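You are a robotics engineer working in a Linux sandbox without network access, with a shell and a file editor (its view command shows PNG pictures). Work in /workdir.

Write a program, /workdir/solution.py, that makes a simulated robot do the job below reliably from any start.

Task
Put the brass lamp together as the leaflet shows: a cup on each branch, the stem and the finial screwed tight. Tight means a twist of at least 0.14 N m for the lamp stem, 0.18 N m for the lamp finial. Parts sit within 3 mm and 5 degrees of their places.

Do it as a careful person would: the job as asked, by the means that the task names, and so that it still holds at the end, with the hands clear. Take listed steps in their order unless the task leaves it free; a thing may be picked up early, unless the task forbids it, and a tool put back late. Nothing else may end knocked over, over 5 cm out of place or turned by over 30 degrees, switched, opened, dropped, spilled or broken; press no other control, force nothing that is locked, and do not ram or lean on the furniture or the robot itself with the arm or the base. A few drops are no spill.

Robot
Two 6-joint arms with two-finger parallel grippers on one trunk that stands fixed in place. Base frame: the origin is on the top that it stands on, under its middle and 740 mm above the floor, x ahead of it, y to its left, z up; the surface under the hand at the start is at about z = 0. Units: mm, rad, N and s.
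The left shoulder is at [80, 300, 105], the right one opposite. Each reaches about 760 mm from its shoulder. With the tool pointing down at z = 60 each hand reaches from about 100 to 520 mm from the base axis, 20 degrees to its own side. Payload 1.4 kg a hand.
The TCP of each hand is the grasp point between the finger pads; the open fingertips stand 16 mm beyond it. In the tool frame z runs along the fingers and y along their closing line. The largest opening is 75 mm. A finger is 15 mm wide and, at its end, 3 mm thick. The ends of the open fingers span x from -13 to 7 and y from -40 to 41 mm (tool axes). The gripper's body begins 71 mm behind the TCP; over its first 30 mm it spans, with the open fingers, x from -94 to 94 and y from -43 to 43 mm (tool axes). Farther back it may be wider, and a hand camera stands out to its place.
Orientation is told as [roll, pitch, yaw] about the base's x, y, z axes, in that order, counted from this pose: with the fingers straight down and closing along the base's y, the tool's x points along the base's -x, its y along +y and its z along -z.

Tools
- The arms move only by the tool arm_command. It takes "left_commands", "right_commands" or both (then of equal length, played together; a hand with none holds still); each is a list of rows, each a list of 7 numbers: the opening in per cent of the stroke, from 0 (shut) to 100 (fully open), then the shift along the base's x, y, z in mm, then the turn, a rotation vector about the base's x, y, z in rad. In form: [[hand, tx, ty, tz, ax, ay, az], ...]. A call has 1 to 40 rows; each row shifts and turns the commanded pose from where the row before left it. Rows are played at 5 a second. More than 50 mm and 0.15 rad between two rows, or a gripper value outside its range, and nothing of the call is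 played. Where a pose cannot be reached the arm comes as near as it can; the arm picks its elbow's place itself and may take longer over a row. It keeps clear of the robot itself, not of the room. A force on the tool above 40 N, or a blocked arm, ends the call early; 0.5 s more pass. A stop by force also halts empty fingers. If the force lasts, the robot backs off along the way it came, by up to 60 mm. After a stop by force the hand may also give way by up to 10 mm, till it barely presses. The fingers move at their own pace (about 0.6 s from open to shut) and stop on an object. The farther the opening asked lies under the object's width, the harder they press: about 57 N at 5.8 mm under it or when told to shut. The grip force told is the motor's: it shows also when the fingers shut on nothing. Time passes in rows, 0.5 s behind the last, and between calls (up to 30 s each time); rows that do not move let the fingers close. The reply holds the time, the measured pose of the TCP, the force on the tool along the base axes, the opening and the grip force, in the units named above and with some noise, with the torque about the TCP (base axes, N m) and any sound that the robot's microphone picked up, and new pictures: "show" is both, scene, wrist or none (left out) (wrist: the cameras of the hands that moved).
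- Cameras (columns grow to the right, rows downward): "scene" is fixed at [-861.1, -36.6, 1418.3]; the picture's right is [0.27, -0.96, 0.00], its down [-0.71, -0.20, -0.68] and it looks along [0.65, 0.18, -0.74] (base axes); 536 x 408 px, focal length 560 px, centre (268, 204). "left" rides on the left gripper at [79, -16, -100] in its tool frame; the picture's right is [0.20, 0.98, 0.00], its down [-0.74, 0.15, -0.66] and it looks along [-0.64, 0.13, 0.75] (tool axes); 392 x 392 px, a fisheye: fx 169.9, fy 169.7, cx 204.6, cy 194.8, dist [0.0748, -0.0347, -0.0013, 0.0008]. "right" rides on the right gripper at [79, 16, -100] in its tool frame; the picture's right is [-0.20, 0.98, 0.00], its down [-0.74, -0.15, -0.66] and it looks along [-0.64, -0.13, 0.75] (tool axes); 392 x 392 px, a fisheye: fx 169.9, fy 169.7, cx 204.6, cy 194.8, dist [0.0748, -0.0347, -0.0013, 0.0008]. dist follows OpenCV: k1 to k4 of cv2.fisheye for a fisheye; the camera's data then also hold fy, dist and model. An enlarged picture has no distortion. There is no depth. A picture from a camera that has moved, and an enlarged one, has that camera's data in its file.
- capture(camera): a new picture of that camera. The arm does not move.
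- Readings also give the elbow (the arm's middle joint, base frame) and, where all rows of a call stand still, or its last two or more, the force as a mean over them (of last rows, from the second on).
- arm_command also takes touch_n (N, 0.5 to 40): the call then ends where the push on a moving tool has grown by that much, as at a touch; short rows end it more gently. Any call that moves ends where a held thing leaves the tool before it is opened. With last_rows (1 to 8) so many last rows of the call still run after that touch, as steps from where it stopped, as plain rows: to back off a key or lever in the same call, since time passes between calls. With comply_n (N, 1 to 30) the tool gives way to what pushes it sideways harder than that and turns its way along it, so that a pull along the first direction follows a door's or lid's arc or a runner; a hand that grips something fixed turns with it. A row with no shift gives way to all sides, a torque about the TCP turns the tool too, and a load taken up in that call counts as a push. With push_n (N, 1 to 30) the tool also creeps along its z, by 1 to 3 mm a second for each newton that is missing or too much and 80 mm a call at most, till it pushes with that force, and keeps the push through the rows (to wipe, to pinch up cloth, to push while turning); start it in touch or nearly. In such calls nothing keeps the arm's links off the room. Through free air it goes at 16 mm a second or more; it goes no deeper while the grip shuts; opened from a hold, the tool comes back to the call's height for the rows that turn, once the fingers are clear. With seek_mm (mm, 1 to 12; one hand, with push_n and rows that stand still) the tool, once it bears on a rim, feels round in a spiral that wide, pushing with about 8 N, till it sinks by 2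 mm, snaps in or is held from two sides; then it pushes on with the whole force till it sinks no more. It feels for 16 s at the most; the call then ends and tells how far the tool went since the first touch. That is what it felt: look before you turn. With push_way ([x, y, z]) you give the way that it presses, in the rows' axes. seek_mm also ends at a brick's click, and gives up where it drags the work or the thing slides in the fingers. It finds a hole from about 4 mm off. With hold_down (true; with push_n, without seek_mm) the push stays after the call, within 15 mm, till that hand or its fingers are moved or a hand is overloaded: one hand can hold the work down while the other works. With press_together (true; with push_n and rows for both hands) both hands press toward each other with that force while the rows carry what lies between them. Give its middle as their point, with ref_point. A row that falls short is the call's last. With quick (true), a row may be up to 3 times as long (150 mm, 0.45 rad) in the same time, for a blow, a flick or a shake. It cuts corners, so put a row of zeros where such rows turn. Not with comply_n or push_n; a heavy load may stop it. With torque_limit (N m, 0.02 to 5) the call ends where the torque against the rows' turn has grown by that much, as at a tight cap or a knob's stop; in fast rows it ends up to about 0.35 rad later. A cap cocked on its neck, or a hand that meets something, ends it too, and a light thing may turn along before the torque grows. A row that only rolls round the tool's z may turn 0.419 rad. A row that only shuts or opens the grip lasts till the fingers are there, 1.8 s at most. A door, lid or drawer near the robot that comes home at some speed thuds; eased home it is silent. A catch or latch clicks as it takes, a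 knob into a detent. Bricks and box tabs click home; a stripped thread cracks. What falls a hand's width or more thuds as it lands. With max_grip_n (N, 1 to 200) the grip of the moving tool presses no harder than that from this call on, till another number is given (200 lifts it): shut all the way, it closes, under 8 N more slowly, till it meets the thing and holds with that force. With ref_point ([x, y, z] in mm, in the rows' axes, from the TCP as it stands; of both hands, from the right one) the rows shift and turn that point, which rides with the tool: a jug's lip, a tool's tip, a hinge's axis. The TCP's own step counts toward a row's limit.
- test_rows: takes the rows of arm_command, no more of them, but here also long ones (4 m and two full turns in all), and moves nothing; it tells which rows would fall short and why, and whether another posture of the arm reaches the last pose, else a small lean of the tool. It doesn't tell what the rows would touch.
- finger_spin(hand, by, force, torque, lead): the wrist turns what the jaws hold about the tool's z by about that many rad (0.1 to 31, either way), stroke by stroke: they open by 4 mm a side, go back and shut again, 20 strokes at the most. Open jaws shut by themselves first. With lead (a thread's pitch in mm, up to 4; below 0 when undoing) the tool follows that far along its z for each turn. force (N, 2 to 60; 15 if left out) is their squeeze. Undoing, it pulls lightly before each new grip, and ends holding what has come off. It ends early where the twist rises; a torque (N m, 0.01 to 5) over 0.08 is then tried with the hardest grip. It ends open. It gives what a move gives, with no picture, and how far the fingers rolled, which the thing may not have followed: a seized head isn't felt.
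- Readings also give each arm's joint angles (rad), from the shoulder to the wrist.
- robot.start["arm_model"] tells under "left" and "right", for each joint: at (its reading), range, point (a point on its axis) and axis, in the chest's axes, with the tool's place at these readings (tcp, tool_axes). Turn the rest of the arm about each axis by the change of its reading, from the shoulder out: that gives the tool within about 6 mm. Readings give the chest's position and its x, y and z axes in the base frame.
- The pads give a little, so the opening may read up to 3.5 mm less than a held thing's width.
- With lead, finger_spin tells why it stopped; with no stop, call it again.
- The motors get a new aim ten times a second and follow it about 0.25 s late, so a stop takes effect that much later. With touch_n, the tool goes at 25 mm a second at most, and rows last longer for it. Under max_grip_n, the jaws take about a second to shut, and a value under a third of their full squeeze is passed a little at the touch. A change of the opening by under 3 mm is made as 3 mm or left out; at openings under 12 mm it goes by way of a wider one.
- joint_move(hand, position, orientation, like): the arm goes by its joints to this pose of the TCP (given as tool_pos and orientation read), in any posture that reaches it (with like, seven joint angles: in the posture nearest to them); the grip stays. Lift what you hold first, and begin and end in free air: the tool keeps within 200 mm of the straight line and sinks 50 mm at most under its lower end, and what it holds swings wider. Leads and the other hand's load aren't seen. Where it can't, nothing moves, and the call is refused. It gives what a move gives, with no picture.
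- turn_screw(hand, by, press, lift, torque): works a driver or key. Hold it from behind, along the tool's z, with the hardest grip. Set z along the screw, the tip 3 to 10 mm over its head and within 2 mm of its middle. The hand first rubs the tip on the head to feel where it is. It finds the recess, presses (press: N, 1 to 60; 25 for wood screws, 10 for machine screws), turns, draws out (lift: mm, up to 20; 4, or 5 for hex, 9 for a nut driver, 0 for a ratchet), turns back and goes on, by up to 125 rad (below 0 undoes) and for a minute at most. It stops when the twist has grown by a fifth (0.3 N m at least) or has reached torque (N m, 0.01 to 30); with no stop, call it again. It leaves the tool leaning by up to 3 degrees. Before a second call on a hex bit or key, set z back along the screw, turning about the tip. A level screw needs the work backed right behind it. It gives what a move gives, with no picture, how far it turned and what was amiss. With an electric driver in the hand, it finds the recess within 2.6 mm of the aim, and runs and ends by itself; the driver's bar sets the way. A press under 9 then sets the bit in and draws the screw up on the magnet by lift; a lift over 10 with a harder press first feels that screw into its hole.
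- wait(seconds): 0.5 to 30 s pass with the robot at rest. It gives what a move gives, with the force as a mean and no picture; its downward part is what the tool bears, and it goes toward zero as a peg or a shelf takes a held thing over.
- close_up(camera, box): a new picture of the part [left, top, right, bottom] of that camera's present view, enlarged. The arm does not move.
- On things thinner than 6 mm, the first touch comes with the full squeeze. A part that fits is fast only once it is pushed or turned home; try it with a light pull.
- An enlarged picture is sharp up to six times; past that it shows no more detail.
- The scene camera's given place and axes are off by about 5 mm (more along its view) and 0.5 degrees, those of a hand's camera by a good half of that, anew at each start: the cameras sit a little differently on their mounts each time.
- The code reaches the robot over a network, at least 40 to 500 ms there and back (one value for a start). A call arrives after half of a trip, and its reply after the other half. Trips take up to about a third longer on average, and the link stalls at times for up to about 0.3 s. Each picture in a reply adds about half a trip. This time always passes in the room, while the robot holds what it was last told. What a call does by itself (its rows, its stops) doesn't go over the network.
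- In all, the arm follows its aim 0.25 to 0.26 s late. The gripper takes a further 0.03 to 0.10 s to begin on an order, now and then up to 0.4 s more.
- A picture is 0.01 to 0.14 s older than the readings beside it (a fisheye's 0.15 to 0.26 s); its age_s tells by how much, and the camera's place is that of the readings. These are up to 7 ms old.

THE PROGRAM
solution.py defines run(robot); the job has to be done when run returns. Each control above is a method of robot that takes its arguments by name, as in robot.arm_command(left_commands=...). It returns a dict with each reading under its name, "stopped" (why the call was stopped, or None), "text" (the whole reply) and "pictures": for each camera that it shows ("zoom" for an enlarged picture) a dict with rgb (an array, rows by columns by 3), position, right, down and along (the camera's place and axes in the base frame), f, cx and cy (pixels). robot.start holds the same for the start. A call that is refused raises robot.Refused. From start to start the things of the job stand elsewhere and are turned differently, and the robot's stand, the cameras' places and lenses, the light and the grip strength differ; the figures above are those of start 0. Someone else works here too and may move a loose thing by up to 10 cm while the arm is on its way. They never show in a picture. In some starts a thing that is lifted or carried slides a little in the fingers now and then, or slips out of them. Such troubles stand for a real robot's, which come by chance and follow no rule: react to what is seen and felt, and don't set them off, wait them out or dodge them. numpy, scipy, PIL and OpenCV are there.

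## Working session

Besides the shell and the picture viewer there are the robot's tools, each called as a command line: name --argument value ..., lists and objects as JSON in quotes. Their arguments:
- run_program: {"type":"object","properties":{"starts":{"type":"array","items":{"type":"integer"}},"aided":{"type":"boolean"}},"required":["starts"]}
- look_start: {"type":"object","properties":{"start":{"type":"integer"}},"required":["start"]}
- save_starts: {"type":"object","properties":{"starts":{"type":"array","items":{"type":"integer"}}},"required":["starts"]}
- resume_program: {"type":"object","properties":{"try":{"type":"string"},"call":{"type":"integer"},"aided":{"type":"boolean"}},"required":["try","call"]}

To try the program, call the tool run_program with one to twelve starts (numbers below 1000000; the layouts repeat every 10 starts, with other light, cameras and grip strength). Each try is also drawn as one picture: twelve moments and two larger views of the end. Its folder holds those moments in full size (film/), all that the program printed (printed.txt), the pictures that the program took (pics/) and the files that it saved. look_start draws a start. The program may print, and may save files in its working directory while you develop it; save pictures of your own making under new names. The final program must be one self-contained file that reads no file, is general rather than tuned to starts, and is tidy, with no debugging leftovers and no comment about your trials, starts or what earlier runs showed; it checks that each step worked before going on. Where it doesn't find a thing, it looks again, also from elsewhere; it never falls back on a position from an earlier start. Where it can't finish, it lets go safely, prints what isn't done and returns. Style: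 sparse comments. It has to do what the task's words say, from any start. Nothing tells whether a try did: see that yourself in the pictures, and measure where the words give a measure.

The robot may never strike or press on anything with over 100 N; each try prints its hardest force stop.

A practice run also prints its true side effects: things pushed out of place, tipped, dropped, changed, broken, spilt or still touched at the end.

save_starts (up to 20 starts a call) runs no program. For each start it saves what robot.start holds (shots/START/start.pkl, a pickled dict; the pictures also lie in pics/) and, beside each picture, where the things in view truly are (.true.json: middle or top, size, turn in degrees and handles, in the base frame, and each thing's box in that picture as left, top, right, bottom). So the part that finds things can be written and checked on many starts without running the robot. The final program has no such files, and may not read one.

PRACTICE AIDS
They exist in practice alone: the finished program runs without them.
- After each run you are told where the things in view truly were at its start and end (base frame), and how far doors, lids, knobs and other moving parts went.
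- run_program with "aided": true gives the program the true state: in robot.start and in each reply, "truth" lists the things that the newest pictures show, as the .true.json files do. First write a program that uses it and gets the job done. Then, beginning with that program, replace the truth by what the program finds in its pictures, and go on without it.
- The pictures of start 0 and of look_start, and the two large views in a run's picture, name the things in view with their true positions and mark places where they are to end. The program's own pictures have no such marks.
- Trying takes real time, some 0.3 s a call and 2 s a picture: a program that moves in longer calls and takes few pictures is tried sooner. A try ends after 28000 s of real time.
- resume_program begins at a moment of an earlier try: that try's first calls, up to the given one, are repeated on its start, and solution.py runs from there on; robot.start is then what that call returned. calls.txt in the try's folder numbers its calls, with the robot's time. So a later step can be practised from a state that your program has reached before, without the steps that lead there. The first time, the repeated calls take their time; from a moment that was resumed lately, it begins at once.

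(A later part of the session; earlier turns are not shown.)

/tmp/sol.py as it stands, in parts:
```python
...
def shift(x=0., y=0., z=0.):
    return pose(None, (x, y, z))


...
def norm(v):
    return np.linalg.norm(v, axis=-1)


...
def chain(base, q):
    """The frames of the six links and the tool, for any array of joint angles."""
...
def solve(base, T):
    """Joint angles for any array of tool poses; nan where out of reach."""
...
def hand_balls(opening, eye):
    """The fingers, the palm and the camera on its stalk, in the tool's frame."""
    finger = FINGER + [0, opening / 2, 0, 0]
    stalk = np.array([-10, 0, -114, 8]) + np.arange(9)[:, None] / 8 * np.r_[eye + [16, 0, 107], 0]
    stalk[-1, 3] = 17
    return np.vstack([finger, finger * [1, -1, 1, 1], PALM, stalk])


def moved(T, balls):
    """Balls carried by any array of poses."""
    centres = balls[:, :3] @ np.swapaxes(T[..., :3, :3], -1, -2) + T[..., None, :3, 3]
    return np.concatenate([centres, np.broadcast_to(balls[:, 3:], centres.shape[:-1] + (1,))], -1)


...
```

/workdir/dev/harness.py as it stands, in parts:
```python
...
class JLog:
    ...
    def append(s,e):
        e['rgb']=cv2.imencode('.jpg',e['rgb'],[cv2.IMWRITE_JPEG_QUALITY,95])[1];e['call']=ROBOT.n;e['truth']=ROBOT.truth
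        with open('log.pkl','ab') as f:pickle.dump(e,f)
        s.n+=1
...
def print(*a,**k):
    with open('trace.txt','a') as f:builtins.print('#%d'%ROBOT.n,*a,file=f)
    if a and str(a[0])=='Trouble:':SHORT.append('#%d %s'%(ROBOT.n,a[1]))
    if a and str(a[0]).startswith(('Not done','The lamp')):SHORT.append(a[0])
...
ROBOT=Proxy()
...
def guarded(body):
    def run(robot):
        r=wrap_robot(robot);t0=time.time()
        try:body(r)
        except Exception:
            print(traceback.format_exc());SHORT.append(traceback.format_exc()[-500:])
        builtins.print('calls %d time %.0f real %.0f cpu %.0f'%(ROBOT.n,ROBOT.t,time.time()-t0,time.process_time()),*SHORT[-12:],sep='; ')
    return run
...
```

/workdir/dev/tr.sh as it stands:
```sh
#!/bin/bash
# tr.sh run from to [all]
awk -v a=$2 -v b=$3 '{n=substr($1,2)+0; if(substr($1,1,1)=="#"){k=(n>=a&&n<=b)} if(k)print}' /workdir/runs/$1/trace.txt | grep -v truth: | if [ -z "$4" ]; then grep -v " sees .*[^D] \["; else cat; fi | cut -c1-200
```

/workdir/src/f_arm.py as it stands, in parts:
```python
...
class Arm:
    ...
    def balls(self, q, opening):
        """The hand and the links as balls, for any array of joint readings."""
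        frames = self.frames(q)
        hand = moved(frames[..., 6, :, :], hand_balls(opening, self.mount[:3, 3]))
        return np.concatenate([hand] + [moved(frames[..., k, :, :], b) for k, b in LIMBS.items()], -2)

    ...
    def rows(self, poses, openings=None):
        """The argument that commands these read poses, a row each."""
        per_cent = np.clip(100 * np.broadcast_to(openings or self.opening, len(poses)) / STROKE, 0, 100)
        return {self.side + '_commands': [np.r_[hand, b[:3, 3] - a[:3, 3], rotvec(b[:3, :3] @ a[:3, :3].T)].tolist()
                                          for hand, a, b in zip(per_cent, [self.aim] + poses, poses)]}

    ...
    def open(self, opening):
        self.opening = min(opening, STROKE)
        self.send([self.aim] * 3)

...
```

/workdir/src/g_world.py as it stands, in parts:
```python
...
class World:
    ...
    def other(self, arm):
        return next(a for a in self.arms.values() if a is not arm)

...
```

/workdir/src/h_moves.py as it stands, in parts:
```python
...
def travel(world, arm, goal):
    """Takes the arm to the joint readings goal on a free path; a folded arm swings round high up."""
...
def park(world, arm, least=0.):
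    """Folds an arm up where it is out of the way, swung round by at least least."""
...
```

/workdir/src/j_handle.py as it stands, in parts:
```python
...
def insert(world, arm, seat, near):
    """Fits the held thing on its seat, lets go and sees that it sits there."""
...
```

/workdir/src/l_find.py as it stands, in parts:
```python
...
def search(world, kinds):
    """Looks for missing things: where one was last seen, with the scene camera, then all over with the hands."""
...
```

```bash
cd /workdir; grep -v truth: runs/029_start40/trace.txt | cut -c1-700 | head -70
```

```text
#509 --- checkpoint 509 t=0 cpu=2
#509 scores [[28.0]]
#509 carry right cup [129. 214.  16.] to [251.  46. 122.] True 27.9 45.5
#510 23 right hand would fall short: row 22, 23 (row 22: the arm would meet the other arm; short by 9.0 mm and 0.017 rad; no clear posture reaches the last pose from here; it does with the tool turned by [0.035, 0.244, 0.105] rad about the base axes)
#510 [1.43 0.82 0.85 1.03 1.58 0.02] [135.32 219.91  82.29] ['finger-o1 3', 'finger-o0 16', 'palm-o1 20', 'palm-o0 40']
#510 refused path 0
#511 19 right hand would fall short: row 18, 19 (row 18: the arm would meet the other arm; short by 17.0 mm and 0.017 rad; no clear posture reaches the last pose from here; it does with the tool turned by [0.035, 0.244, 0.105] rad about the base axes)
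#511 [1.43 0.81 0.85 1.09 1.59 0.02] [128.35 206.29  84.36] ['finger-o1 2', 'palm-o1 17', 'finger-o0 19', 'body-o1 39']
#511 refused path 12
#512 21 right hand would fall short: row 20, 21 (row 20: the arm would meet the other arm; short by 7.0 mm and 0.017 rad; no clear posture reaches the last pose from here; it does with the tool turned by [0.035, 0.244, 0.105] rad about the base axes)
#512 [1.42 0.83 0.83 1.05 1.61 0.  ] [132.44 219.13  82.5 ] ['finger-o1 3', 'finger-o0 18', 'palm-o1 21', 'palm-o0 41']
#512 refused path 25
#512 Trouble: no free path
#515 --- checkpoint 515 t=535 cpu=5
#515 scores [[27.0]]
#515 carry right cup [129. 214.  16.] to [251.  46. 122.] True 27.2 45.5
#518  [0] right sees cup q0.71 n265 s3.0  [ 3.3 -0.3 -1.7] [-0.3 -0.  -0.3]
#519 Trouble: right hand out of reach, approached as far as the arm can
#521 --- checkpoint 521 t=549 cpu=10
#521 scores [[27.0]]
#521 carry right cup [130. 214.  16.] to [250.  46. 122.] True 26.9 45.5
#522 17 right hand would fall short: row 17 (row 17: the arm would meet the robot's body; short by 8.0 mm and 0.035 rad; no clear posture reaches the last pose from here; it does with the tool turned by [0.349, 0.297, 0.262] rad about the base axes)
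#522 [ 1.51  0.74  1.06  0.93  1.21 -0.72] [121.78 213.27  71.05] ['l3-o1 5', 'finger-o0 17', 'finger-o1 19', 'l2-o1 26']
#522 refused path 0
#523 28 right hand would fall short: row 28 (row 28: the arm would meet the robot's body; short by 11.0 mm and 0.035 rad; no clear posture reaches the last pose from here; it does with the tool turned by [0.349, 0.297, 0.262] rad about the base axes)
#523 [ 1.51  0.74  1.06  0.93  1.21 -0.72] [121.78 213.27  71.05] ['l3-o1 5', 'finger-o0 17', 'finger-o1 19', 'l2-o1 26']
#523 refused path 12
#524 17 right hand would fall short: row 17 (row 17: the arm would meet the robot's body; short by 6.0 mm and 0.017 rad; no clear posture reaches the last pose from here; it does with the tool turned by [0.349, 0.297, 0.262] rad about the base axes)
#524 [ 1.51  0.74  1.06  0.93  1.21 -0.72] [121.78 213.27  71.05] ['l3-o1 5', 'finger-o0 17', 'finger-o1 19', 'l2-o1 26']
#524 refused path 25
#524 Trouble: no free path
#526 --- checkpoint 526 t=556 cpu=15
#526 scores [[26.0]]
#526 carry right cup [130. 214.  16.] to [250.  46. 122.] True 26.0 45.5
#529  [1] right sees cup q0.78 n259 s1.6  [-0.1  0.3  1.2] [0.4 0.1 0.1]
#530 Trouble: right hand out of reach, approached as far as the arm can
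#532 --- checkpoint 532 t=569 cpu=20
#532 scores [[25.0]]
#532 carry right cup [130. 214.  16.] to [250.  46. 122.] True 25.5 45.5
#533 27 right hand would fall short: row 10, 11, 12, 13, 14, 15, 16, 17, 18, 19, 20, 21, 25, 26, 27 (row 10: the arm would meet the other arm; short by 4.0 mm and 0.052 rad; no clear posture reaches the last pose from here; it does with the tool turned by [0.14, 0.419, 0.297] rad about the base axes)
#533 [ 1.53  0.58  1.    1.21  1.37 -0.21] [102.33 149.17 143.32] ['l3-o1 7', 'finger-o1 19', 'palm-o1 29', 'body-o1 40']
#533 refused path 0
#534 30 right hand would fall short: row 1, 2, 3, 4, 5, 6, 8, 9, 10, 11, 12, 13, 14, 15, 16, 17, 18, 19, 20, 21, 22, 23, 26, 27, 28, 29, 30 (row 1: the arm would meet the robot's body; short by 3.0 mm and 0.035 rad; no clear posture reaches the last pose from here; it does with the tool turned by [0.14, 0.419, 0.297] rad about the base axes)
#534 [1.38 0.71 1.14 0.85 1.87 0.63] [134.5 209.8  64.7] ['finger-o1 24', 'palm-o1 27', 'finger-o0 37', 'body-o1 40']
#534 refused path 12
#535 29 right hand would fall short: row 14, 17, 18, 19, 20, 21, 22, 23, 27, 28, 29 (row 14: the arm would meet the other arm; short by 3.0 mm and 0.087 rad; no clear posture reaches the last pose from here; it does with the tool turned by [0.14, 0.419, 0.297] rad about the base axes)
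#535 [ 1.57  0.57  1.19  0.96  1.14 -0.6 ] [107.33 177.82 110.33] ['l3-o1 -5', 'finger-o1 22', 'l2-o1 31', 'palm-o1 33']
#535 refused path 25
#535 Trouble: no free path
#537 --- checkpoint 537 t=588 cpu=37
#537 scores [[24.0]]
#537 carry right cup [130. 214.  16.] to [250.  46. 122.] True 24.5 45.5
#538 24 right hand would fall short: row 1, 2, 3, 4 (row 1: the arm would meet the robot's body; short by 15.0 mm and 0.035 rad; another posture of the arm reaches the last pose)
#538 [1.39 0.66 1.19 0.81 1.88 0.68] [127.69 210.05  73.35] ['finger-o1 26', 'palm-o1 26', 'body-o1 37', 'finger-o0 44']
#538 refused path 0
#539 21 right hand would fall short: row 1, 2, 3, 4, 5 (row 1: the arm would meet the robot's body; short by 11.0 mm and 0.035 rad; another posture of the arm reaches the last pose)
#539 [1.39 0.67 1.19 0.8  1.87 0.67] [130.93 210.81  69.46] ['finger-o1 25', 'palm-o1 27', 'body-o1 38', 'finger-o0 43']
#539 refused path 12
#540 15 right hand would fall short: row 1, 2, 3, 4, 5, 6, 8, 9, 10, 11, 12, 13, 14 (row 1: the arm would meet the robot's body; short by 6.0 mm and 0.035 rad; another posture of the arm reaches the last pose)
#540 [1.38 0.69 1.17 0.8  1.87 0.66] [135.56 214.22  66.37] ['finger-o1 23', 'palm-o1 26', 'finger-o0 37', 'body-o1 39']
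#540 refused path 25
#540 Trouble: no free path
#542 --- checkpoint 542 t=597 cpu=43
#542 scores [[24.0]]
#542 carry right cup [130. 214.  16.] to [250.  46. 122.] True 24.2 45.5
#543 29 right hand would fall short: row 1, 2, 3, 4, 5, 6, 7, 14, 15, 18, 19, 20, 21, 22, 23, 24, 25, 26, 27, 28, 29 (row 1: the arm would meet the robot's body; short by 8.0 mm and 0.035 rad; no clear posture reaches the last pose from here; it does with the tool turned by [0.209, -0.14, 0.087] rad about the base axes)
#543 [1.38 0.68 1.18 0.8  1.89 0.68] [132.75 214.8   66.26] ['finger-o1 24', 'palm-o1 27', 'body-o1 39', 'finger-o0 39']
#543 refused path 0
#544 24 right hand would fall short: row 19, 20, 21, 22, 23, 24 (row 19: the arm would meet the other arm; short by 4.0 mm and 0.017 rad; no clear posture reaches the last pose from here; it does with the tool turned by [0.209, -0.14, 0.087] rad about the base axes)
#544 [1.72 0.53 1.48 0.79 1.03 1.81] [108.38 189.05 105.03] ['l3-o1 6', 'l2-mast 23', 'finger-o1 37', 'finger-o0 45']
```

```bash
cd /workdir; cat > solution.py <<'EOF'
import sys;sys.path.insert(0,'/workdir/dev')
import harness as H
from harness import *
import re
def body(robot):
    ROBOT.n=508;w=pickle.load(open('/workdir/runs/028_start40/ck508.pkl','rb'));rng=np.random.default_rng(0);out=[]
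    for side,oq in (('right',[1.2,.1,1.9,1.3,1.57,0]),('left',[-1.3,-.3,1.9,1.3,1.57,0])):
        a=w.arms[side];o=w.other(a);s=-SIDES[side]
        park(w,a);travel(w,o,np.array(oq));travel(w,a,np.r_[0,FOLDED[0]]);H.print(a.q,o.q)
        eye=a.mount[:3,3]
        def own(q):
            F=chain(a.told_base,q);hand=moved(F[:,6],hand_balls(75,eye));limbs={k:moved(F[:,k],b) for k,b in LIMBS.items()}
            hand=np.concatenate([hand[:,:2*len(FINGER):5],hand[:,2*len(FINGER):]],1);h2=hand[:,hand[0,:,3]<30]
            rest=np.concatenate([limbs[0],limbs[1],limbs[2][:,:-2]],1)
            d1=(norm(h2[:,:,None,:3]-rest[:,None,:,:3])-h2[:,:,None,3]-rest[:,None,:,3]).min((1,2))
            A=np.concatenate([hand,limbs[1],limbs[2],limbs[3]],1);ob=o.balls(o.q,75);B=np.vstack([MAST,moved(chain(o.told_base,o.q)[0],LIMBS[0]),ob[-30:]])
            d2=(norm(A[:,:,None,:3]-B[:,:3])-A[:,:,None,3]-B[:,3]).min((1,2))
            return d1,d2
        q=rng.uniform([.6,-.6,.55,-.6,.5,-2],[2.3,1.4,2.6,1.5,2.6,2],(12000,6))*[s,1,1,1,1,1];T=chain(a.told_base,q)[:,6]
        q=q[(T[:,2,3]>5)&(T[:,2,3]<330)&(T[:,2,2]<-.2)&(np.abs(solve(a.told_base,T)-q).max(1)<.01)]
        d1,d2=np.concatenate([own(p) for p in np.array_split(q,60)],1);q=q[(d1>35)&(d2<10)];H.print(len(q))
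        for b in q[:420]:
            line=np.linspace(b,np.r_[.3*s,b[1:]],80);cc=own(line)[1]
            k1=np.flatnonzero(cc<-5)[-1] if (cc<-5).any() else 0;k0=min(np.flatnonzero(cc<90)[-1]+1,79)
            path=np.vstack([np.linspace(a.q,line[k0],11)[1:],np.linspace(line[k0],line[k1],31)[1:]])
            try:r=robot.test_rows(**a.rows(list(chain(a.told_base,path)[:,6])))
            except robot.Refused as e:H.print(e);continue
            out.append((side,path,r['text'],a.width,o.q,eye))
        pickle.dump(out,open('tests.pkl','wb'))
run=guarded(body)
EOF
```

```text
(no output)
```

resume_program --try "028_start40" --call 508 --aided true

```text
start 40: the program ran to its end; ended at 679 s after 852 calls; force stops 0; side effects: none; picture: runs/030_start40/film.png
truly, at the start (base frame, mm): lamp foot middle [308.0, 136.0, 60.0], turned -49.0 degrees; lamp branch middle [548.0, 587.0, 21.0], turned 178.0 degrees; oil cup middle [133.0, 213.0, 16.0], turned 168.0 degrees; lamp branch middle [466.0, 520.0, 21.0], turned 7.0 degrees; oil cup middle [82.0, 129.0, 16.0], turned 149.0 degrees; lamp branch middle [743.0, 301.0, 21.0], turned -32.0 degrees; oil cup middle [1.0, 158.0, 16.0], turned 125.0 degrees; lamp branch middle [493.0, 162.0, 21.0], turned 145.0 degrees; oil cup middle [268.0, 323.0, 16.0], turned 103.0 degrees; lamp branch middle [406.0, 261.0, 21.0], turned -14.0 degrees; oil cup middle [216.0, 4.0, 16.0], turned 156.0 degrees; drip dish middle [253.0, -74.0, 5.0], turned -59.0 degrees; ball spacer middle [619.0, 288.0, 11.0], turned -93.0 degrees; oil bowl middle [100.0, -123.0, 11.0], turned 107.0 degrees; lamp stem middle [326.0, -46.0, 15.0], turned -147.0 degrees; lamp finial middle [668.0, 524.0, 13.0], turned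 -32.0 degrees
truly, at the end (base frame, mm): lamp foot middle [308.0, 136.0, 60.0], turned -49.0 degrees; lamp branch middle [301.0, 206.0, 112.0], turned 95.0 degrees; oil cup middle [133.0, 213.0, 16.0], turned 168.0 degrees; lamp branch middle [271.0, 76.0, 112.0], turned -121.0 degrees; oil cup middle [299.0, 243.0, 138.0], turned -163.0 degrees; oil cup middle [204.0, 162.0, 138.0], turned 123.0 degrees; lamp branch middle [239.0, 152.0, 112.0], turned 167.0 degrees; oil cup middle [407.0, 178.0, 138.0], turned 60.0 degrees; drip dish middle [253.0, -74.0, 5.0], turned -59.0 degrees; ball spacer middle [619.0, 288.0, 11.0], turned -93.0 degrees; oil bowl middle [100.0, -123.0, 11.0], turned 107.0 degrees; lamp stem middle [326.0, -46.0, 15.0], turned -147.0 degrees; lamp finial middle [668.0, 524.0, 13.0], turned -32.0 degrees; lid middle [205.0, -474.0, 190.0], turned -135.0 degrees; furniture polish can middle [205.0, -474.0, 98.0], turned -135.0 degrees; branch holder middle [488.0, 389.0, 13.0], turned -135.0 degrees
calls 1360 time 616 real 174 cpu 28
```

```bash
cd /workdir/dev; export OMP_NUM_THREADS=1; cat > selfd.py <<'EOF'
from harness import *
from builtins import print
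import re,collections
out=pickle.load(open('../runs/030_start40/tests.pkl','rb'));why=collections.Counter();D=[]
def groups(side,q,op,eye):
    F=chain(shift(60,300*SIDES[side],105),q);hand=moved(F[6],hand_balls(op,eye));n=2*len(FINGER)
    return {'finger':hand[:n],'palm':hand[n:n+len(PALM)-7],'body':hand[n+len(PALM)-7:n+len(PALM)],'stalk':hand[-9:-1],'cam':hand[-1:],'l3':moved(F[3],LIMBS[3]),'l2':moved(F[2],LIMBS[2]),'l1':moved(F[1],LIMBS[1]),'l0':moved(F[0],LIMBS[0])}
def pairs(side,q,op,oq,eye):
    G=groups(side,q,op,eye);O=groups('left' if side=='right' else 'right',oq,75,eye*[1,-1,1])
    R={'mast':MAST,'o0':O['l0'],'o1':O['l1'],'o2':O['l2']}
    return {(a,b):(cdist(A[:,:3],B[:,:3])-A[:,3:]-B[:,3]).min() for a,A in G.items() for b,B in R.items()}
for side,path,text,op,oq,eye in out:
    m=re.search(r'\(row (\d+): ([^;]*);',text)
    if not m:why['none']+=1;D.append((side,path,40,'none',op,oq,eye));continue
    k=int(m[1])-1;why[m[2]+(' early' if k<=10 else '')]+=1
    D.append((side,path,k,m[2],op,oq,eye))
if __name__=='__main__':
    print(why);S=collections.defaultdict(list)
    for side,path,k,r,op,oq,eye in D:
        if k<=10 or k==40:continue
        p=pairs(side,path[k],op,oq,eye);key=min(p,key=p.get);S[(r[19:],)+key].append(p[key])
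    for k in sorted(S):print(k,len(S[k]),np.percentile(S[k],[0,10,50,90,100]).round())
EOF
python selfd.py
```

```text
Counter({"the arm would meet the robot's body": 315, 'none': 301, 'the arm would meet the other arm': 224})
('the other arm', 'body', 'o0') 2 [9. 9. 9. 9. 9.]
('the other arm', 'body', 'o1') 1 [17. 17. 17. 17. 17.]
('the other arm', 'cam', 'o0') 10 [-4.  1.  6. 10. 10.]
('the other arm', 'cam', 'o1') 25 [-4. -2.  1. 12. 21.]
('the other arm', 'finger', 'o0') 35 [-1.  2.  8. 15. 18.]
('the other arm', 'finger', 'o1') 75 [-5. -2.  2. 10. 20.]
('the other arm', 'l3', 'o0') 5 [-5. -2.  6. 14. 17.]
('the other arm', 'l3', 'o1') 56 [-9. -7. -1.  7. 15.]
('the other arm', 'palm', 'o0') 2 [14. 15. 18. 20. 21.]
('the other arm', 'palm', 'o1') 12 [-1. -1.  3. 10. 28.]
('the other arm', 'stalk', 'o1') 1 [-1. -1. -1. -1. -1.]
("the robot's body", 'body', 'mast') 28 [-12.  -9.  -4.  -1.  36.]
("the robot's body", 'cam', 'mast') 30 [-12. -10.  -7.  -2.  23.]
("the robot's body", 'cam', 'o0') 3 [-3. -2.  2. 14. 17.]
("the robot's body", 'finger', 'mast') 155 [-16. -10.  -5.   3.  65.]
("the robot's body", 'finger', 'o0') 29 [-5.  4. 22. 51. 57.]
("the robot's body", 'finger', 'o1') 1 [34. 34. 34. 34. 34.]
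("the robot's body", 'l2', 'mast') 43 [-12. -12.  -8.   4.  22.]
("the robot's body", 'l3', 'mast') 8 [-9. -8. -7. -5. -2.]
("the robot's body", 'l3', 'o0') 1 [2. 2. 2. 2. 2.]
("the robot's body", 'l3', 'o1') 6 [ 4.  5. 21. 25. 29.]
("the robot's body", 'palm', 'mast') 11 [-11. -10.  -6.   3.   4.]
```

```bash
cd /workdir/dev; export OMP_NUM_THREADS=1; cat > /tmp/s2.py <<'EOF'
from selfd import *
for side,path,k,r,op,oq,eye in D:
    if k<=10 or k==40 or 'body' not in r:continue
    p=pairs(side,path[k],op,oq,eye);key=min(p,key=p.get)
    m=min(v for kk,v in p.items() if kk[1]=='mast')
    if m>8:
        G=groups(side,path[k],op,eye);s=-SIDES[side]
        f=G['finger'];c=G['cam'][0]
        print(side,key,round(p[key]),'mast',round(m),'q',path[k].round(2),'tips',(f[0,:3]*[1,s,1]).round(),(f[len(FINGER),:3]*[1,s,1]).round(),'cam',(c[:3]*[1,s,1]).round(),'l3',(G['l3'][0,:3]*[1,s,1]).round())
EOF
PYTHONPATH=. python /tmp/s2.py
```

```text
Traceback (most recent call last):
  File "/tmp/s2.py", line 1, in <module>
    from selfd import *
  File "/workdir/dev/selfd.py", line 1, in <module>
    from harness import *
  File "/workdir/dev/harness.py", line 3, in <module>
    exec(open('/workdir/dev/lib.py').read())
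    ~~~~^^^^^^^^^^^^^^^^^^^^^^^^^^^^^^^^^^^^
  File "<string>", line 3, in <module>
  File "/workdir/src/a_geom.py", line 2, in <module>
    import cv2
ModuleNotFoundError: No module named 'cv2'
```

```bash
cd /workdir/dev; export OMP_NUM_THREADS=1; echo $PYTHONPATH; cp /tmp/s2.py t_.py; python t_.py
```

```text
right ('finger', 'mast') 9 mast 9 q [ 0.88  0.34  2.42  1.01  2.42 -1.49] tips [ 50. -43.   3.] [ 12. -96.  45.] cam [119. -24. 131.] l3 [ 220. -106.   58.]
right ('finger', 'o0') 10 mast 112 q [ 1.21  1.09  0.72  1.24  2.48 -0.95] tips [ 72. 253.  95.] [ 77. 187.  53.] cam [106. 160. 203.] l3 [256. 228. 162.]
right ('body', 'mast') 36 mast 36 q [1.52 0.91 1.57 1.17 0.51 0.66] tips [232. -15.   2.] [265.  52.  26.] cam [159.   3. 127.] l3 [ 81. 135.  24.]
right ('finger', 'mast') 18 mast 18 q [ 0.93  0.13  2.42  1.14  2.3  -1.57] tips [ 44. -59.  25.] [   4. -113.   66.] cam [ 94. -28. 159.] l3 [ 207. -103.  107.]
right ('l3', 'o1') 20 mast 65 q [1.44 1.01 0.83 1.32 1.36 1.66] tips [208. 142.  -2.] [211. 220.  -5.] cam [261. 167. 132.] l3 [130. 240. 162.]
right ('l2', 'mast') 17 mast 17 q [ 1.58  0.58  1.98 -0.19  0.67  1.81] tips [232. 131.  35.] [220. 195.  78.] cam [181.  68. 157.] l3 [ 54. 137. 136.]
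right ('cam', 'o0') 17 mast 85 q [ 1.32  1.1   0.74  0.52  1.43 -0.64] tips [194. 368.  22.] [244. 314.  -5.] cam [116. 247.  50.] l3 [207. 277. 202.]
right ('finger', 'o0') 22 mast 100 q [1.44 0.72 1.42 0.55 1.38 1.48] tips [205. 184. -18.] [221. 252.  17.] cam [254. 132. 109.] l3 [128. 206. 174.]
right ('finger', 'mast') 9 mast 9 q [1.63 0.29 2.05 0.5  1.05 0.45] tips [117.  26. -17.] [177.  53.  26.] cam [111. -71.  92.] l3 [ 36.  82. 172.]
right ('finger', 'o0') 12 mast 28 q [ 1.56  0.34  2.07 -0.28  1.19 -1.36] tips [ 80. 254.  95.] [ 95. 207.  34.] cam [-33. 161. 109.] l3 [ 65. 106. 215.]
right ('finger', 'o0') -5 mast 122 q [ 1.24  0.87  1.36 -0.03  2.32 -0.11] tips [100. 288.  36.] [166. 306.  -3.] cam [150. 152.  16.] l3 [238. 211. 172.]
right ('finger', 'o0') 38 mast 67 q [1.48 0.45 1.86 0.02 1.33 0.28] tips [125. 197.   1.] [198. 192.  29.] cam [125.  55.  40.] l3 [ 99. 143. 205.]
right ('finger', 'o0') 30 mast 94 q [1.49 0.55 1.47 0.59 1.63 0.73] tips [ 94. 179.  26.] [156. 220.  50.] cam [161.  75. 105.] l3 [100. 184. 239.]
right ('finger', 'o0') 42 mast 141 q [1.19 0.74 1.52 0.11 2.48 0.44] tips [105. 222.  22.] [169. 265.   6.] cam [200. 113.   3.] l3 [250. 176. 172.]
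right ('finger', 'o0') 21 mast 61 q [ 1.39  0.35  1.97 -0.    2.2   1.76] tips [ 89. 198.  34.] [ 86. 246.  96.] cam [215. 160.  99.] l3 [135. 112. 215.]
right ('l3', 'o0') 2 mast 60 q [1.54 0.89 1.29 0.94 0.83 0.82] tips [200.  99. -21.] [241. 154.  16.] cam [171.  59. 117.] l3 [ 74. 212. 109.]
right ('finger', 'o0') 50 mast 64 q [ 1.49  0.6   1.63  0.33  0.99 -0.69] tips [152. 227.   1.] [198. 163.   0.] cam [ 49. 127.  28.] l3 [101. 180. 190.]
right ('l3', 'o1') 5 mast 63 q [ 1.44  1.04  0.75  0.78  0.68 -0.63] tips [242. 294.  41.] [273. 224.  57.] cam [118. 216.  44.] l3 [136. 277. 212.]
right ('finger', 'o0') 5 mast 115 q [1.39 0.64 1.54 0.11 1.73 1.7 ] tips [190. 273.  29.] [189. 324.  88.] cam [271. 198. 124.] l3 [151. 193. 214.]
right ('finger', 'o0') 38 mast 84 q [ 1.33  0.41  1.98 -0.34  1.86  0.07] tips [101. 229.  54.] [179. 233.  49.] cam [129.  87.  36.] l3 [160. 113. 220.]
right ('finger', 'o0') -5 mast 107 q [ 1.22  1.15  0.72  0.97  2.36 -1.3 ] tips [103. 306.  53.] [ 93. 238.  16.] cam [110. 218. 169.] l3 [262. 247. 142.]
right ('finger', 'mast') 49 mast 49 q [ 1.29  0.5   1.7   0.73  2.07 -1.74] tips [ 70. 186.  44.] [ 37. 116.  35.] cam [ 47. 152. 185.] l3 [182. 127. 180.]
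right ('cam', 'mast') 23 mast 23 q [ 1.32  0.42  2.07 -0.56  2.11 -0.7 ] tips [ 43. 223. 104.] [ 96. 221.  46.] cam [41. 79. 78.] l3 [162.  97. 207.]
right ('cam', 'o0') -3 mast 74 q [ 1.37  1.1   0.89  0.22  1.04 -1.16] tips [241. 400.  38.] [257. 340. -10.] cam [110. 335.  40.] l3 [178. 281. 177.]
right ('l2', 'mast') 9 mast 9 q [ 1.76  0.92  0.82  1.32  2.12 -0.43] tips [-169.  134.   80.] [-104.  116.   41.] cam [-101.   56.  184.] l3 [-43. 228. 211.]
right ('cam', 'mast') 11 mast 11 q [ 1.51  0.27  2.18 -0.42  1.59 -0.72] tips [ 28. 220.  89.] [ 85. 195.  42.] cam [-14.  80.  76.] l3 [ 85.  81. 222.]
right ('finger', 'o0') 12 mast 111 q [ 1.17  0.93  1.35  0.08  2.53 -0.41] tips [ 97. 257.  35.] [143. 259. -29.] cam [140. 117.  33.] l3 [270. 202. 132.]
right ('finger', 'mast') 13 mast 13 q [ 0.84  0.63  2.37  1.21  2.52 -0.79] tips [ 24. -64.  28.] [   4. -135.   55.] cam [118. -72. 141.] l3 [ 211. -130.    4.]
right ('finger', 'o0') 41 mast 116 q [ 1.25  0.54  1.83 -0.1   2.47  0.97] tips [ 89. 200.  20.] [136. 257.  47.] cam [216. 129.  10.] l3 [205. 135. 186.]
right ('finger', 'o0') 18 mast 98 q [ 1.35  0.66  1.71 -0.21  1.61 -0.45] tips [124. 290.  16.] [190. 258. -14.] cam [ 84. 149.  17.] l3 [165. 174. 180.]
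right ('finger', 'o0') 34 mast 82 q [ 1.38  0.6   1.7   0.09  1.42 -0.78] tips [131. 262.   7.] [176. 207. -24.] cam [ 51. 144.  41.] l3 [150. 170. 184.]
right ('finger', 'o0') 56 mast 89 q [ 1.18  0.93  1.2   0.79  2.5  -0.04] tips [ 78. 187.  26.] [125. 179. -35.] cam [144.  62.  65.] l3 [264. 196. 121.]
right ('l2', 'mast') 14 mast 14 q [ 1.63  0.61  1.91 -0.52  0.5  -0.48] tips [157. 251.  47.] [195. 183.  39.] cam [ 47. 171.  -8.] l3 [ 32. 150. 173.]
right ('cam', 'o0') 2 mast 69 q [ 1.42  1.01  1.02  0.54  0.8  -1.9 ] tips [256. 337.  31.] [230. 287. -24.] cam [112. 345.  59.] l3 [143. 266. 159.]
right ('finger', 'o0') 32 mast 144 q [ 1.21  0.61  1.57  0.35  2.18 -1.77] tips [132. 273.  97.] [ 96. 214.  60.] cam [102. 188. 213.] l3 [234. 157. 201.]
left ('finger', 'o0') 34 mast 110 q [-1.2   1.17  0.56  1.09  0.64 -0.38] tips [151. 258.  12.] [104. 235.  50.] cam [193. 119.  63.] l3 [271. 246. 178.]
left ('finger', 'o0') 18 mast 77 q [-1.29  0.6   1.97 -0.6   1.19  0.3 ] tips [163. 250.  -3.] [104. 253.  24.] cam [102. 109.  -4.] l3 [181. 123. 165.]
left ('l3', 'o1') 21 mast 90 q [-1.42  0.82  1.14  0.59  2.02  0.59] tips [218. 227.  16.] [177. 277.  17.] cam [ 80. 174.  55.] l3 [141. 239. 213.]
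left ('l3', 'o1') 29 mast 41 q [-1.56  0.71  1.34  1.18  1.75 -0.92] tips [155. 109.   4.] [116.  58.   3.] cam [166.  35. 138.] l3 [ 66. 180. 166.]
left ('l3', 'o1') 4 mast 76 q [-1.53  0.76  1.36  0.74  2.2  -1.64] tips [228. 224.  47.] [229. 161.  31.] cam [219. 141. 175.] l3 [ 83. 210. 165.]
left ('finger', 'o0') 6 mast 124 q [-1.28  0.74  1.43  0.11  0.72 -0.96] tips [141. 315.  54.] [102. 268.  33.] cam [225. 190.  24.] l3 [208. 201. 201.]
left ('finger', 'o0') 57 mast 74 q [-1.23  0.47  2.05 -0.11  0.99  1.51] tips [ 78. 160.   4.] [ 91. 205.  49.] cam [ 54.  99. 142.] l3 [202.  94. 155.]
left ('finger', 'mast') 43 mast 43 q [-0.76  0.29  2.48  0.99  0.85  0.78] tips [  27. -153.   21.] [ 42. -91.  20.] cam [  86. -115.  157.] l3 [ 233. -135.   62.]
left ('l2', 'mast') 22 mast 22 q [-1.61  0.43  1.93 -0.04  2.33  0.71] tips [160. 163.  27.] [123. 216.  35.] cam [ 14. 119.  24.] l3 [ 42. 134. 199.]
left ('finger', 'o1') 34 mast 85 q [-1.35  0.67  1.24  0.85  0.92 -0.35] tips [ 95. 198.  44.] [ 41. 175.  71.] cam [126.  63. 111.] l3 [170. 197. 236.]
left ('finger', 'o0') 57 mast 83 q [-1.29  0.6   1.46  0.78  0.6  -0.76] tips [ 79. 183.  43.] [ 38. 138.  66.] cam [157.  53.  65.] l3 [195. 165. 205.]
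left ('finger', 'o0') 8 mast 104 q [-1.33  0.53  1.91 -0.56  0.95 -0.58] tips [143. 288.  83.] [ 91. 259.  59.] cam [186. 153.  24.] l3 [168. 130. 208.]
left ('finger', 'o0') -1 mast 82 q [-1.27  0.74  1.58  0.    1.07  0.77] tips [129. 247. -21.] [ 95. 273.  27.] cam [ 73. 134.  64.] l3 [211. 183. 162.]
left ('finger', 'o0') 38 mast 53 q [-1.32  0.99  1.01  1.4   0.7  -1.05] tips [ 71. 145. -26.] [ 39. 103.  12.] cam [172.  49.  38.] l3 [188. 203. 120.]
left ('finger', 'o0') 39 mast 72 q [-1.43  0.25  2.08 -0.12  1.52  1.53] tips [ 74. 189.  59.] [ 77. 227. 111.] cam [-11. 127. 169.] l3 [117.  88. 232.]
left ('finger', 'o0') 11 mast 97 q [-1.38  0.71  1.73 -0.35  1.6  -0.8 ] tips [235. 289.  21.] [187. 275. -20.] cam [227. 137.   3.] l3 [151. 177. 163.]
left ('finger', 'mast') 65 mast 65 q [-0.67  0.21  2.52  0.95  0.97  1.03] tips [  42. -157.   10.] [  70. -100.   -2.] cam [  99. -101.  141.] l3 [ 242. -156.   73.]
left ('finger', 'o0') 20 mast 87 q [-1.26  0.73  1.34  0.5   1.12  0.62] tips [140. 217.   4.] [101. 250.  43.] cam [ 84. 120. 108.] l3 [218. 198. 199.]
left ('l3', 'o1') 21 mast 53 q [-1.56  0.72  1.65  0.01  2.56 -1.54] tips [242. 218.  95.] [241. 172.  50.] cam [182.  91. 156.] l3 [ 63. 194. 150.]
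```

```bash
cd /workdir/dev; export OMP_NUM_THREADS=1; cat > t_.py <<'EOF'
from selfd import *
import selfc
def plinth(s,r=(44,58,66),ys=(72,36,0)):
    return np.array([(60,s*300+k*y,0,rr) for y,rr in zip(ys,r) for k in(-1,1)],float)
ALL=[(side,path,k,op,oq,eye) for side,path,k,r,op,oq,eye in D]+[(side,path,k,75,np.r_[1.2*-SIDES[side],FOLDED[0]],eye) for side,op,eye,path,k in selfc.D]
def prs(side,q,op,oq,eye,P):
    G=groups(side,q,op,eye);O=groups('left' if side=='right' else 'right',oq,75,eye*[1,-1,1]);s=SIDES[side]
    R={'mast':MAST,'o0':O['l0'],'o1':O['l1'],'o2':O['l2'],'op':P(-s),'p':P(s),'l0':G['l0'],'l1':G['l1'],'l2':G['l2'][:-2]}
    return {(a,b):(cdist(A[:,:3],B[:,:3])-A[:,3:]-B[:,3]).min() for a,A in G.items() for b,B in R.items() if not(a[0]=='l' and b in('p','l0','l1','l2')) and not(a=='body' and b=='l2')}
P=lambda s:np.array([(60+x,s*300+k*y,z,r) for x in(-14,14) for y,z,r in((80,8,26),(45,22,32),(15,35,36)) for k in(-1,1)],float)
S=collections.defaultdict(list);ok=collections.defaultdict(list)
M=dict(mast=0,o0=8,o1=4,o2=4,op=8,p=8,l0=8,l1=4,l2=0)
for side,path,k,op,oq,eye in ALL:
    if k<=10:continue
    p=prs(side,path[k-1],op,oq,eye,P)
    for b in M:ok[b].append(min(v for kk,v in p.items() if kk[1]==b))
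    if k==40:continue
    p=prs(side,path[k],op,oq,eye,P);key=min(p,key=lambda kk:p[kk]-M[kk[1]]);S[key[::-1]].append(p[key])
    if p[key]>24:
        G=groups(side,path[k],op,eye);s=SIDES[side];f=G['finger']
        print(side,key,round(p[key]),'q',path[k].round(2),'tips',(f[0,:3]*[1,s,1]).round(),(f[len(FINGER),:3]*[1,s,1]).round(),'cam',(G['cam'][0,:3]*[1,s,1]).round(),'l3',(G['l3'][0,:3]*[1,s,1]).round())
for k in sorted(S):print(k,len(S[k]),np.percentile(S[k],[0,10,50,90,97,100]).round())
for k in ok:print('accepted',k,np.percentile(ok[k],[0,1,3]).round())
EOF
python t_.py
```

```text
right ('finger', 'op') 27 q [ 1.21  0.61  1.57  0.35  2.18 -1.77] tips [ 132. -273.   97.] [  96. -214.   60.] cam [ 102. -188.  213.] l3 [ 234. -157.  201.]
left ('palm', 'o1') 28 q [-1.35  0.51  0.67  1.12  1.39 -1.34] tips [ 203. -242.  325.] [ 180. -202.  280.] cam [ 261. -102.  348.] l3 [ 155. -130.  473.]
left ('finger', 'op') 25 q [-1.56  0.71  1.34  1.18  1.75 -0.92] tips [ 155. -109.    4.] [116. -58.   3.] cam [166. -35. 138.] l3 [  66. -180.  166.]
left ('finger', 'op') 24 q [-1.61  0.43  1.93 -0.04  2.33  0.71] tips [ 160. -163.   27.] [ 123. -216.   35.] cam [  14. -119.   24.] l3 [  42. -134.  199.]
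left ('finger', 'op') 32 q [-1.43  0.25  2.08 -0.12  1.52  1.53] tips [  74. -189.   59.] [  77. -227.  111.] cam [ -11. -127.  169.] l3 [117. -88. 232.]
left ('finger', 'l0') 24 q [ 1.53 -1.24  2.68  0.99  1.82  1.49] tips [ 67. 442.  55.] [ 76. 502. 105.] cam [176. 410. 161.] l3 [ 64. 392. 258.]
left ('finger', 'l0') 25 q [ 2.01 -1.07  2.71  0.94  1.29 -1.22] tips [-31. 473.  62.] [ 21. 425.  29.] cam [-57. 326. 106.] l3 [  9. 407. 239.]
left ('cam', 'p') 26 q [ 1.14  0.11  2.39  1.09  0.85 -1.05] tips [185. 400. -24.] [191. 342.  29.] cam [ 63. 400.  73.] l3 [167. 533. 119.]
left ('cam', 'p') 26 q [ 1.13 -0.13  2.49  1.02  0.97 -1.13] tips [171. 416. -20.] [169. 346.  16.] cam [ 46. 404.  73.] l3 [158. 510. 150.]
left ('finger', 'p') 26 q [-0.69 -0.24  2.44  1.16  0.95  0.25] tips [ 70. 184.  47.] [ 53. 118.  86.] cam [ 54. 211. 200.] l3 [232. 159. 182.]
left ('finger', 'l0') 26 q [ 2.06 -0.26  2.46  1.16  1.36  1.68] tips [ 92. 431.  37.] [ 49. 494.  18.] cam [ 90. 533. 154.] l3 [-42. 493. 181.]
right ('finger', 'p') 26 q [ 1.76 -0.53  2.4   1.18  1.52 -0.86] tips [-23. 153.  61.] [ 38. 202.  58.] cam [-58. 242. 172.] l3 [ 23. 109. 249.]
right ('finger', 'l0') 25 q [ 0.6  -0.34  2.38  1.27  1.65 -1.23] tips [146. 151.  47.] [100. 214.  58.] cam [ 92. 119. 180.] l3 [237. 180. 215.]
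right ('cam', 'p') 25 q [ 0.96  0.01  2.46  0.96  1.02 -0.7 ] tips [173. 210. -31.] [192. 272.  13.] cam [ 70. 198.  73.] l3 [203.  95. 131.]
('l0', 'body') 5 [5. 5. 5. 8. 9. 9.]
('l0', 'cam') 108 [-4.  0.  6. 11. 13. 24.]
('l0', 'finger') 118 [-6.  4. 10. 20. 24. 26.]
('l0', 'palm') 12 [-0.  5. 10. 17. 17. 17.]
('l0', 'stalk') 2 [4. 4. 5. 5. 5. 5.]
('l1', 'cam') 44 [-4. -1.  4. 10. 13. 14.]
('mast', 'body') 31 [-14. -11.  -5.  -1.  -0.   3.]
('mast', 'cam') 34 [-12. -10.  -7.  -2.  -0.   2.]
('mast', 'finger') 232 [-21. -11.  -5.   1.   4.  18.]
('mast', 'l2') 40 [-12. -12.  -8.  -3.   4.   9.]
('mast', 'l3') 22 [-20. -17.  -8.  -4.  -0.   2.]
('mast', 'palm') 12 [-11. -10.  -6.   3.   4.   4.]
('o0', 'body') 4 [3. 3. 6. 9. 9. 9.]
('o0', 'cam') 10 [-4.  1.  6. 11. 15. 17.]
('o0', 'finger') 35 [-1.  2.  8. 14. 16. 17.]
('o0', 'l3') 7 [-5. -4.  2. 13. 16. 17.]
('o0', 'palm') 2 [14. 15. 18. 20. 21. 21.]
('o1', 'body') 1 [17. 17. 17. 17. 17. 17.]
('o1', 'cam') 24 [-4. -2.  1. 10. 17. 21.]
('o1', 'finger') 72 [-5. -2.  2. 10. 13. 20.]
('o1', 'l3') 57 [-9. -7. -1.  7. 11. 15.]
('o1', 'palm') 11 [-1. -1.  3. 10. 23. 28.]
('o1', 'stalk') 1 [-1. -1. -1. -1. -1. -1.]
('op', 'cam') 7 [-11.  -4.   6.  16.  21.  23.]
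('op', 'finger') 41 [-12.  -7.   9.  24.  26.  32.]
('op', 'l3') 1 [9. 9. 9. 9. 9. 9.]
('op', 'palm') 2 [20. 20. 21. 22. 22. 22.]
('p', 'body') 1 [-4. -4. -4. -4. -4. -4.]
('p', 'cam') 20 [-12.  -4.   8.  25.  26.  26.]
('p', 'finger') 64 [-34. -12.   0.  20.  24.  26.]
('p', 'palm') 3 [-20. -19. -13. -12. -12. -12.]
('p', 'stalk') 2 [-27. -26. -24. -21. -20. -20.]
accepted mast [-19. -12. -10.]
accepted o0 [-8.  4.  9.]
accepted o1 [-5. -1.  2.]
accepted o2 [24. 42. 54.]
accepted op [-9.  4. 17.]
accepted p [-33. -11.  -1.]
accepted l0 [-13.  -5.   0.]
accepted l1 [-5.  2.  8.]
accepted l2 [56. 69. 78.]
```

```bash
cd /workdir/dev; export OMP_NUM_THREADS=1; cat > t_.py <<'EOF'
from selfd import *
import selfc
from scipy.optimize import minimize
ALL=[(side,path,k,op,oq,eye) for side,path,k,r,op,oq,eye in D]+[(side,path,k,75,np.r_[1.2*-SIDES[side],FOLDED[0]],eye) for side,op,eye,path,k in selfc.D]
rows=[]
for side,path,k,op,oq,eye in ALL:
    if k<=10:continue
    for kk,bad in((k-1,0),(k,1)):
        if kk==40:continue
        G=groups(side,path[kk],op,eye);O=groups('left' if side=='right' else 'right',oq,75,eye*[1,-1,1])
        hand=np.vstack([G[g] for g in('finger','palm','stalk','cam','body','l3')]);A=np.vstack([hand,G['l2']]);h2=np.vstack([G[g] for g in('finger','palm','stalk','cam')])
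        d=lambda A,B:(cdist(A[:,:3],B[:,:3])-A[:,3:]-B[:,3]).min()
        rows.append((bad,hand,[d(A,MAST)+5,d(A,O['l0'])-8,d(A,O['l1'])-2,d(h2,G['l0'])-7,d(h2,G['l1'])-4]))
bad=np.array([r[0] for r in rows]);Hn=np.array([r[1] for r in rows]);oth=np.array([r[2] for r in rows]).min(1)
Hn[...,0]-=60;Hn[...,1]=np.abs(Hn[...,1])-300
def box(p):
    e=np.abs(Hn[...,:3]-[p[4],0,0])-p[:3]
    return (norm(np.maximum(e,0))+np.minimum(e.max(-1),0)-Hn[...,3]).min(1)-p[3]
def caps(p):
    e=Hn[...,:3]-[0,0,p[1]];e[...,1]=np.maximum(np.abs(e[...,1])-p[0],0)
    return (norm(e)-Hn[...,3]).min(1)-p[2]
for f,p0 in((box,[36,100,45,15,0]),(caps,[80,30,48])):
    def cost(p):
        d=np.minimum(f(p),oth);return np.log1p((np.where(bad,np.maximum(d,0),np.minimum(d,0))/6)**2).sum()
    r=minimize(cost,np.array(p0,float),method='Nelder-Mead',options=dict(maxfev=400));d=f(r.x);m=(d<oth)
    print(r.x,r.fun,'refused',np.percentile(d[m&(bad==1)],[0,10,50,90,97,100]).round(),'acc',np.percentile(d[m&(bad==0)],[0,3,10]).round(),'others',np.percentile(oth[~m&(bad==1)],[50,90,97,99,100]).round())
EOF
python t_.py
```

```text
[22.79 95.53 46.02 14.32  0.  ] 444.3519191428324 refused [-45. -12.  -1.   5.   8.  13.] acc [-46. -28. -11.] others [-1.  7. 10. 14. 26.]
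[77.37 36.64 39.49] 427.4675853973183 refused [-32. -11.  -1.   5.   9.  12.] acc [-30. -15.  -9.] others [-1.  6. 10. 14. 26.]
```

```bash
cd /workdir/dev; ./tr.sh 028_start43 0 60 | head -60; grep -n "truth:" ../runs/028_start43/trace.txt | head -1 | cut -c1-900; ./tr.sh 028_start43 225 430
```

```text
#3 leaflet [548.    9.  -45.6] 0.42330377374376565
#7  [0] identify 777.0 388.0 16.0 branch0 0.97(q0.72 s0.86)
#9  [2] identify 442.0 515.0 15.0 branch0 1.01(q0.76 s0.83)
#12  [4] identify 742.0 240.0 19.0 branch0 0.98(q0.72 s0.89) branch2p 0.51(q0.51 s0.75) branch2 0.43(q0.36 s0.75)
#14  [6] identify
#15  [7] identify 432.0 200.0 64.0 foot0 1.02(q0.70 s1.08) foot0 1.01(q0.70 s1.04) foot0 0.74(q0.48 s1.02)
#16  [9] identify 337.0 128.0 11.0 stem1 1.00(q0.71 s0.98) spacer1 0.51(q0.51 s0.68) spacer1 0.50(q0.50 s0.68)
#17  [11] identify 227.0 88.0 28.0 cup0 1.08(q0.75 s1.11) cup2 0.53(q0.37 s1.04) cup2 0.52(q0.37 s1.04)
#18  [13] identify 418.0 -1.0 25.0 cup0 1.09(q0.77 s1.09) cup2 0.56(q0.40 s1.02) cup2 0.55(q0.39 s1.02)
#19  [15] identify 605.0 273.0 -3.0 branch1 0.89(q0.72 s0.85)
#20  [17] identify 333.0 260.0 19.0 branch0 0.95(q0.70 s0.82)
#21  [19] identify 577.0 112.0 18.0 finial1 0.96(q0.66 s1.01) finial1 0.87(q0.65 s0.74) finial1p 0.79(q0.66 s0.74)
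#23  [21] identify 21.0 120.0 28.0 cup0 0.99(q0.68 s1.02) cup2p 0.48(q0.44 s0.92) cup2p 0.44(q0.42 s0.88)
#24  [23] identify 118.0 75.0 26.0 cup0 1.04(q0.70 s1.10) cup2 0.53(q0.38 s0.99) cup2 0.52(q0.37 s0.99)
#25  [25] identify 175.0 129.0 25.0 cup0 1.07(q0.74 s1.11) cup2 0.53(q0.38 s1.03) cup2 0.51(q0.36 s1.03)
#28  [27] identify 257.0 -179.0 8.0 bowl0 0.97(q0.70 s0.90) bowl1 0.87(q0.73 s0.90)
#29  [29] identify 251.0 -464.0 15.0 cup2 0.71(q0.58 s0.71) cup2 0.63(q0.52 s0.71) spacer0 0.61(q0.37 s0.88)
#30  [31] identify 319.0 -495.0 17.0 spacer1 0.89(q0.80 s0.67) spacer1 0.85(q0.77 s0.67) spacer1 0.83(q0.74 s0.74)
#32  [33] identify 131.0 -126.0 -5.0 dish0 1.07(q0.73 s1.12) dish1 0.89(q0.73 s1.10)
#33  [35] identify 271.0 -470.0 11.0 spacer0 0.66(q0.40 s0.87) spacer0 0.66(q0.40 s0.87) spacer1 0.57(q0.41 s0.87)
52:#68 truth: foot [-2. -4. -1.] t1.02 branch [-2. -4.  0.] t1.01 cup [-2. -2. -0.] t1.04 branch [-3. -5.  0.] t0.97 cup [-3. -4. -0.] t1.09 branch [-3. -4.  0.] t0.98 cup [-2. -3. -0.] t0.99 branch [-2. -3.  0.] t0.95 cup [-2. -3. -0.] t1.07 branch [-2. -5. -2.] t0.89 cup [-3. -3. -0.] t1.08 dish [-2. -4. -0.] t1.07 MISS spacer[386. 370.  11.] bowl [-3. -4.  0.] t0.97 stem [-3. -4.  0.] t1.00 finial [-3. -4. -1.] t0.96 EXTRA spacer[ 319. -492.   17.] t0.89
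#226 placed branch True [ 0.49 -0.66  0.02]
#228 --- checkpoint 228 t=225 cpu=26
#228 scores [[-30]]
#228 carry left branch [597. 275.   7.] to [316. 537.   3.] False 11.8 22.0
#232 Trouble: the branch has moved
#234 --- checkpoint 234 t=234 cpu=27
#234 scores [[-30]]
#234 carry left branch [596. 277.   7.] to [297. 422.   1.] False 2.6 22.0
#240 Trouble: the branch has moved
#242 --- checkpoint 242 t=248 cpu=29
#242 scores [[-30]]
#242 carry left branch [594. 279.   7.] to [343. 476.   3.] False 6.6 22.0
#247 Trouble: the branch has moved
#249 --- checkpoint 249 t=262 cpu=30
#249 scores [[-30]]
#249 carry left branch [595. 276.   7.] to [330. 557.   3.] False 11.1 22.0
#261 gripped 22.0 20.7 57.1
#263 in hand [-0.3  -0.58 -0.21 -0.3   0.23 -0.06] 20.7 [-5.6 -0.6 -1.4]
#274 --- checkpoint 274 t=288 cpu=32
#274 scores [[-30]]
#274 carry left branch [360. 520.   7.] to [378. 577.   1.] False -7.6 7.1
#283 gripped 7.1 5.7 50.2
#285 in hand [ -0.12 -20.8    2.46 -24.05   0.01   0.  ] 5.7 [-0.2  0.4 -1.7]
#285 Trouble: the branch cannot be set down as it is held
#287 --- checkpoint 287 t=304 cpu=34
#287 scores [[-30]]
#287 carry left branch [362. 521.  31.] to [283. 430.   3.] False 22.0 5.7
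#298 --- checkpoint 298 t=317 cpu=35
#298 scores [[-30]]
#298 carry left branch [320. 461.   7.] to [338. 557.   1.] False 13.3 22.0
#311 gripped 22.0 20.7 56.7
#313 in hand [ -1.    -3.35   1.83 -10.88   1.32  -1.07] 20.7 [-0.5  0.  -2.2]
#313 Trouble: the branch cannot be set down as it is held
#315 --- checkpoint 315 t=334 cpu=35
#315 scores [[-30]]
#315 carry left branch [319. 452.  22.] to [417. 530.   3.] False 20.7 20.7
#326 --- checkpoint 326 t=352 cpu=37
#326 scores [[-30]]
#326 carry left branch [381. 498.   7.] to [278. 497.   1.] False 12.5 22.0
#339 gripped 22.0 20.6 56.5
#341 in hand [  0.54  -2.14  -3.79 -12.77  -1.2   -3.01] 20.6 [-0.7  0.3 -1.2]
#341 Trouble: the branch cannot be set down as it is held
#343 --- checkpoint 343 t=367 cpu=37
#343 scores [[-30]]
#343 carry left branch [385. 501.  17.] to [323. 396.   3.] False 22.2 20.6
#355 --- checkpoint 355 t=386 cpu=39
#355 scores [[-30]]
#355 carry left branch [340. 441.   7.] to [338. 517.   1.] False 12.8 22.0
#368 gripped 22.0 20.7 56.5
#370 in hand [ -0.1   -3.43  -0.49 -10.22  -0.14  -0.91] 20.7 [ 0.6  0.2 -2.1]
#370 Trouble: the branch cannot be set down as it is held
#372 --- checkpoint 372 t=401 cpu=40
#372 scores [[-30]]
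#372 carry left branch [348. 434.  25.] to [327. 413.   3.] False 20.6 20.7
#383 --- checkpoint 383 t=412 cpu=40
#383 scores [[-30]]
#383 carry left branch [321. 461.   7.] to [382. 557.   1.] False 10.8 22.0
#396 gripped 22.0 20.7 56.5
#398 in hand [-0.22 -3.38 -0.7  -9.98 -0.02 -0.99] 20.7 [ 0.4  1.5 -2. ]
#398 Trouble: the branch cannot be set down as it is held
#400 --- checkpoint 400 t=428 cpu=41
#400 scores [[-30]]
#400 carry left branch [332. 459.  25.] to [397. 550.   3.] False 20.5 20.7
#412 --- checkpoint 412 t=447 cpu=41
#412 scores [[-30]]
#412 carry left branch [361. 520.   7.] to [322. 497.   1.] False 10.4 22.0
#425 gripped 22.0 20.7 56.5
#427 in hand [-0.39 -0.75  1.13 -0.14  0.6   0.2 ] 20.7 [ 0.1  0.3 -1.8]
```

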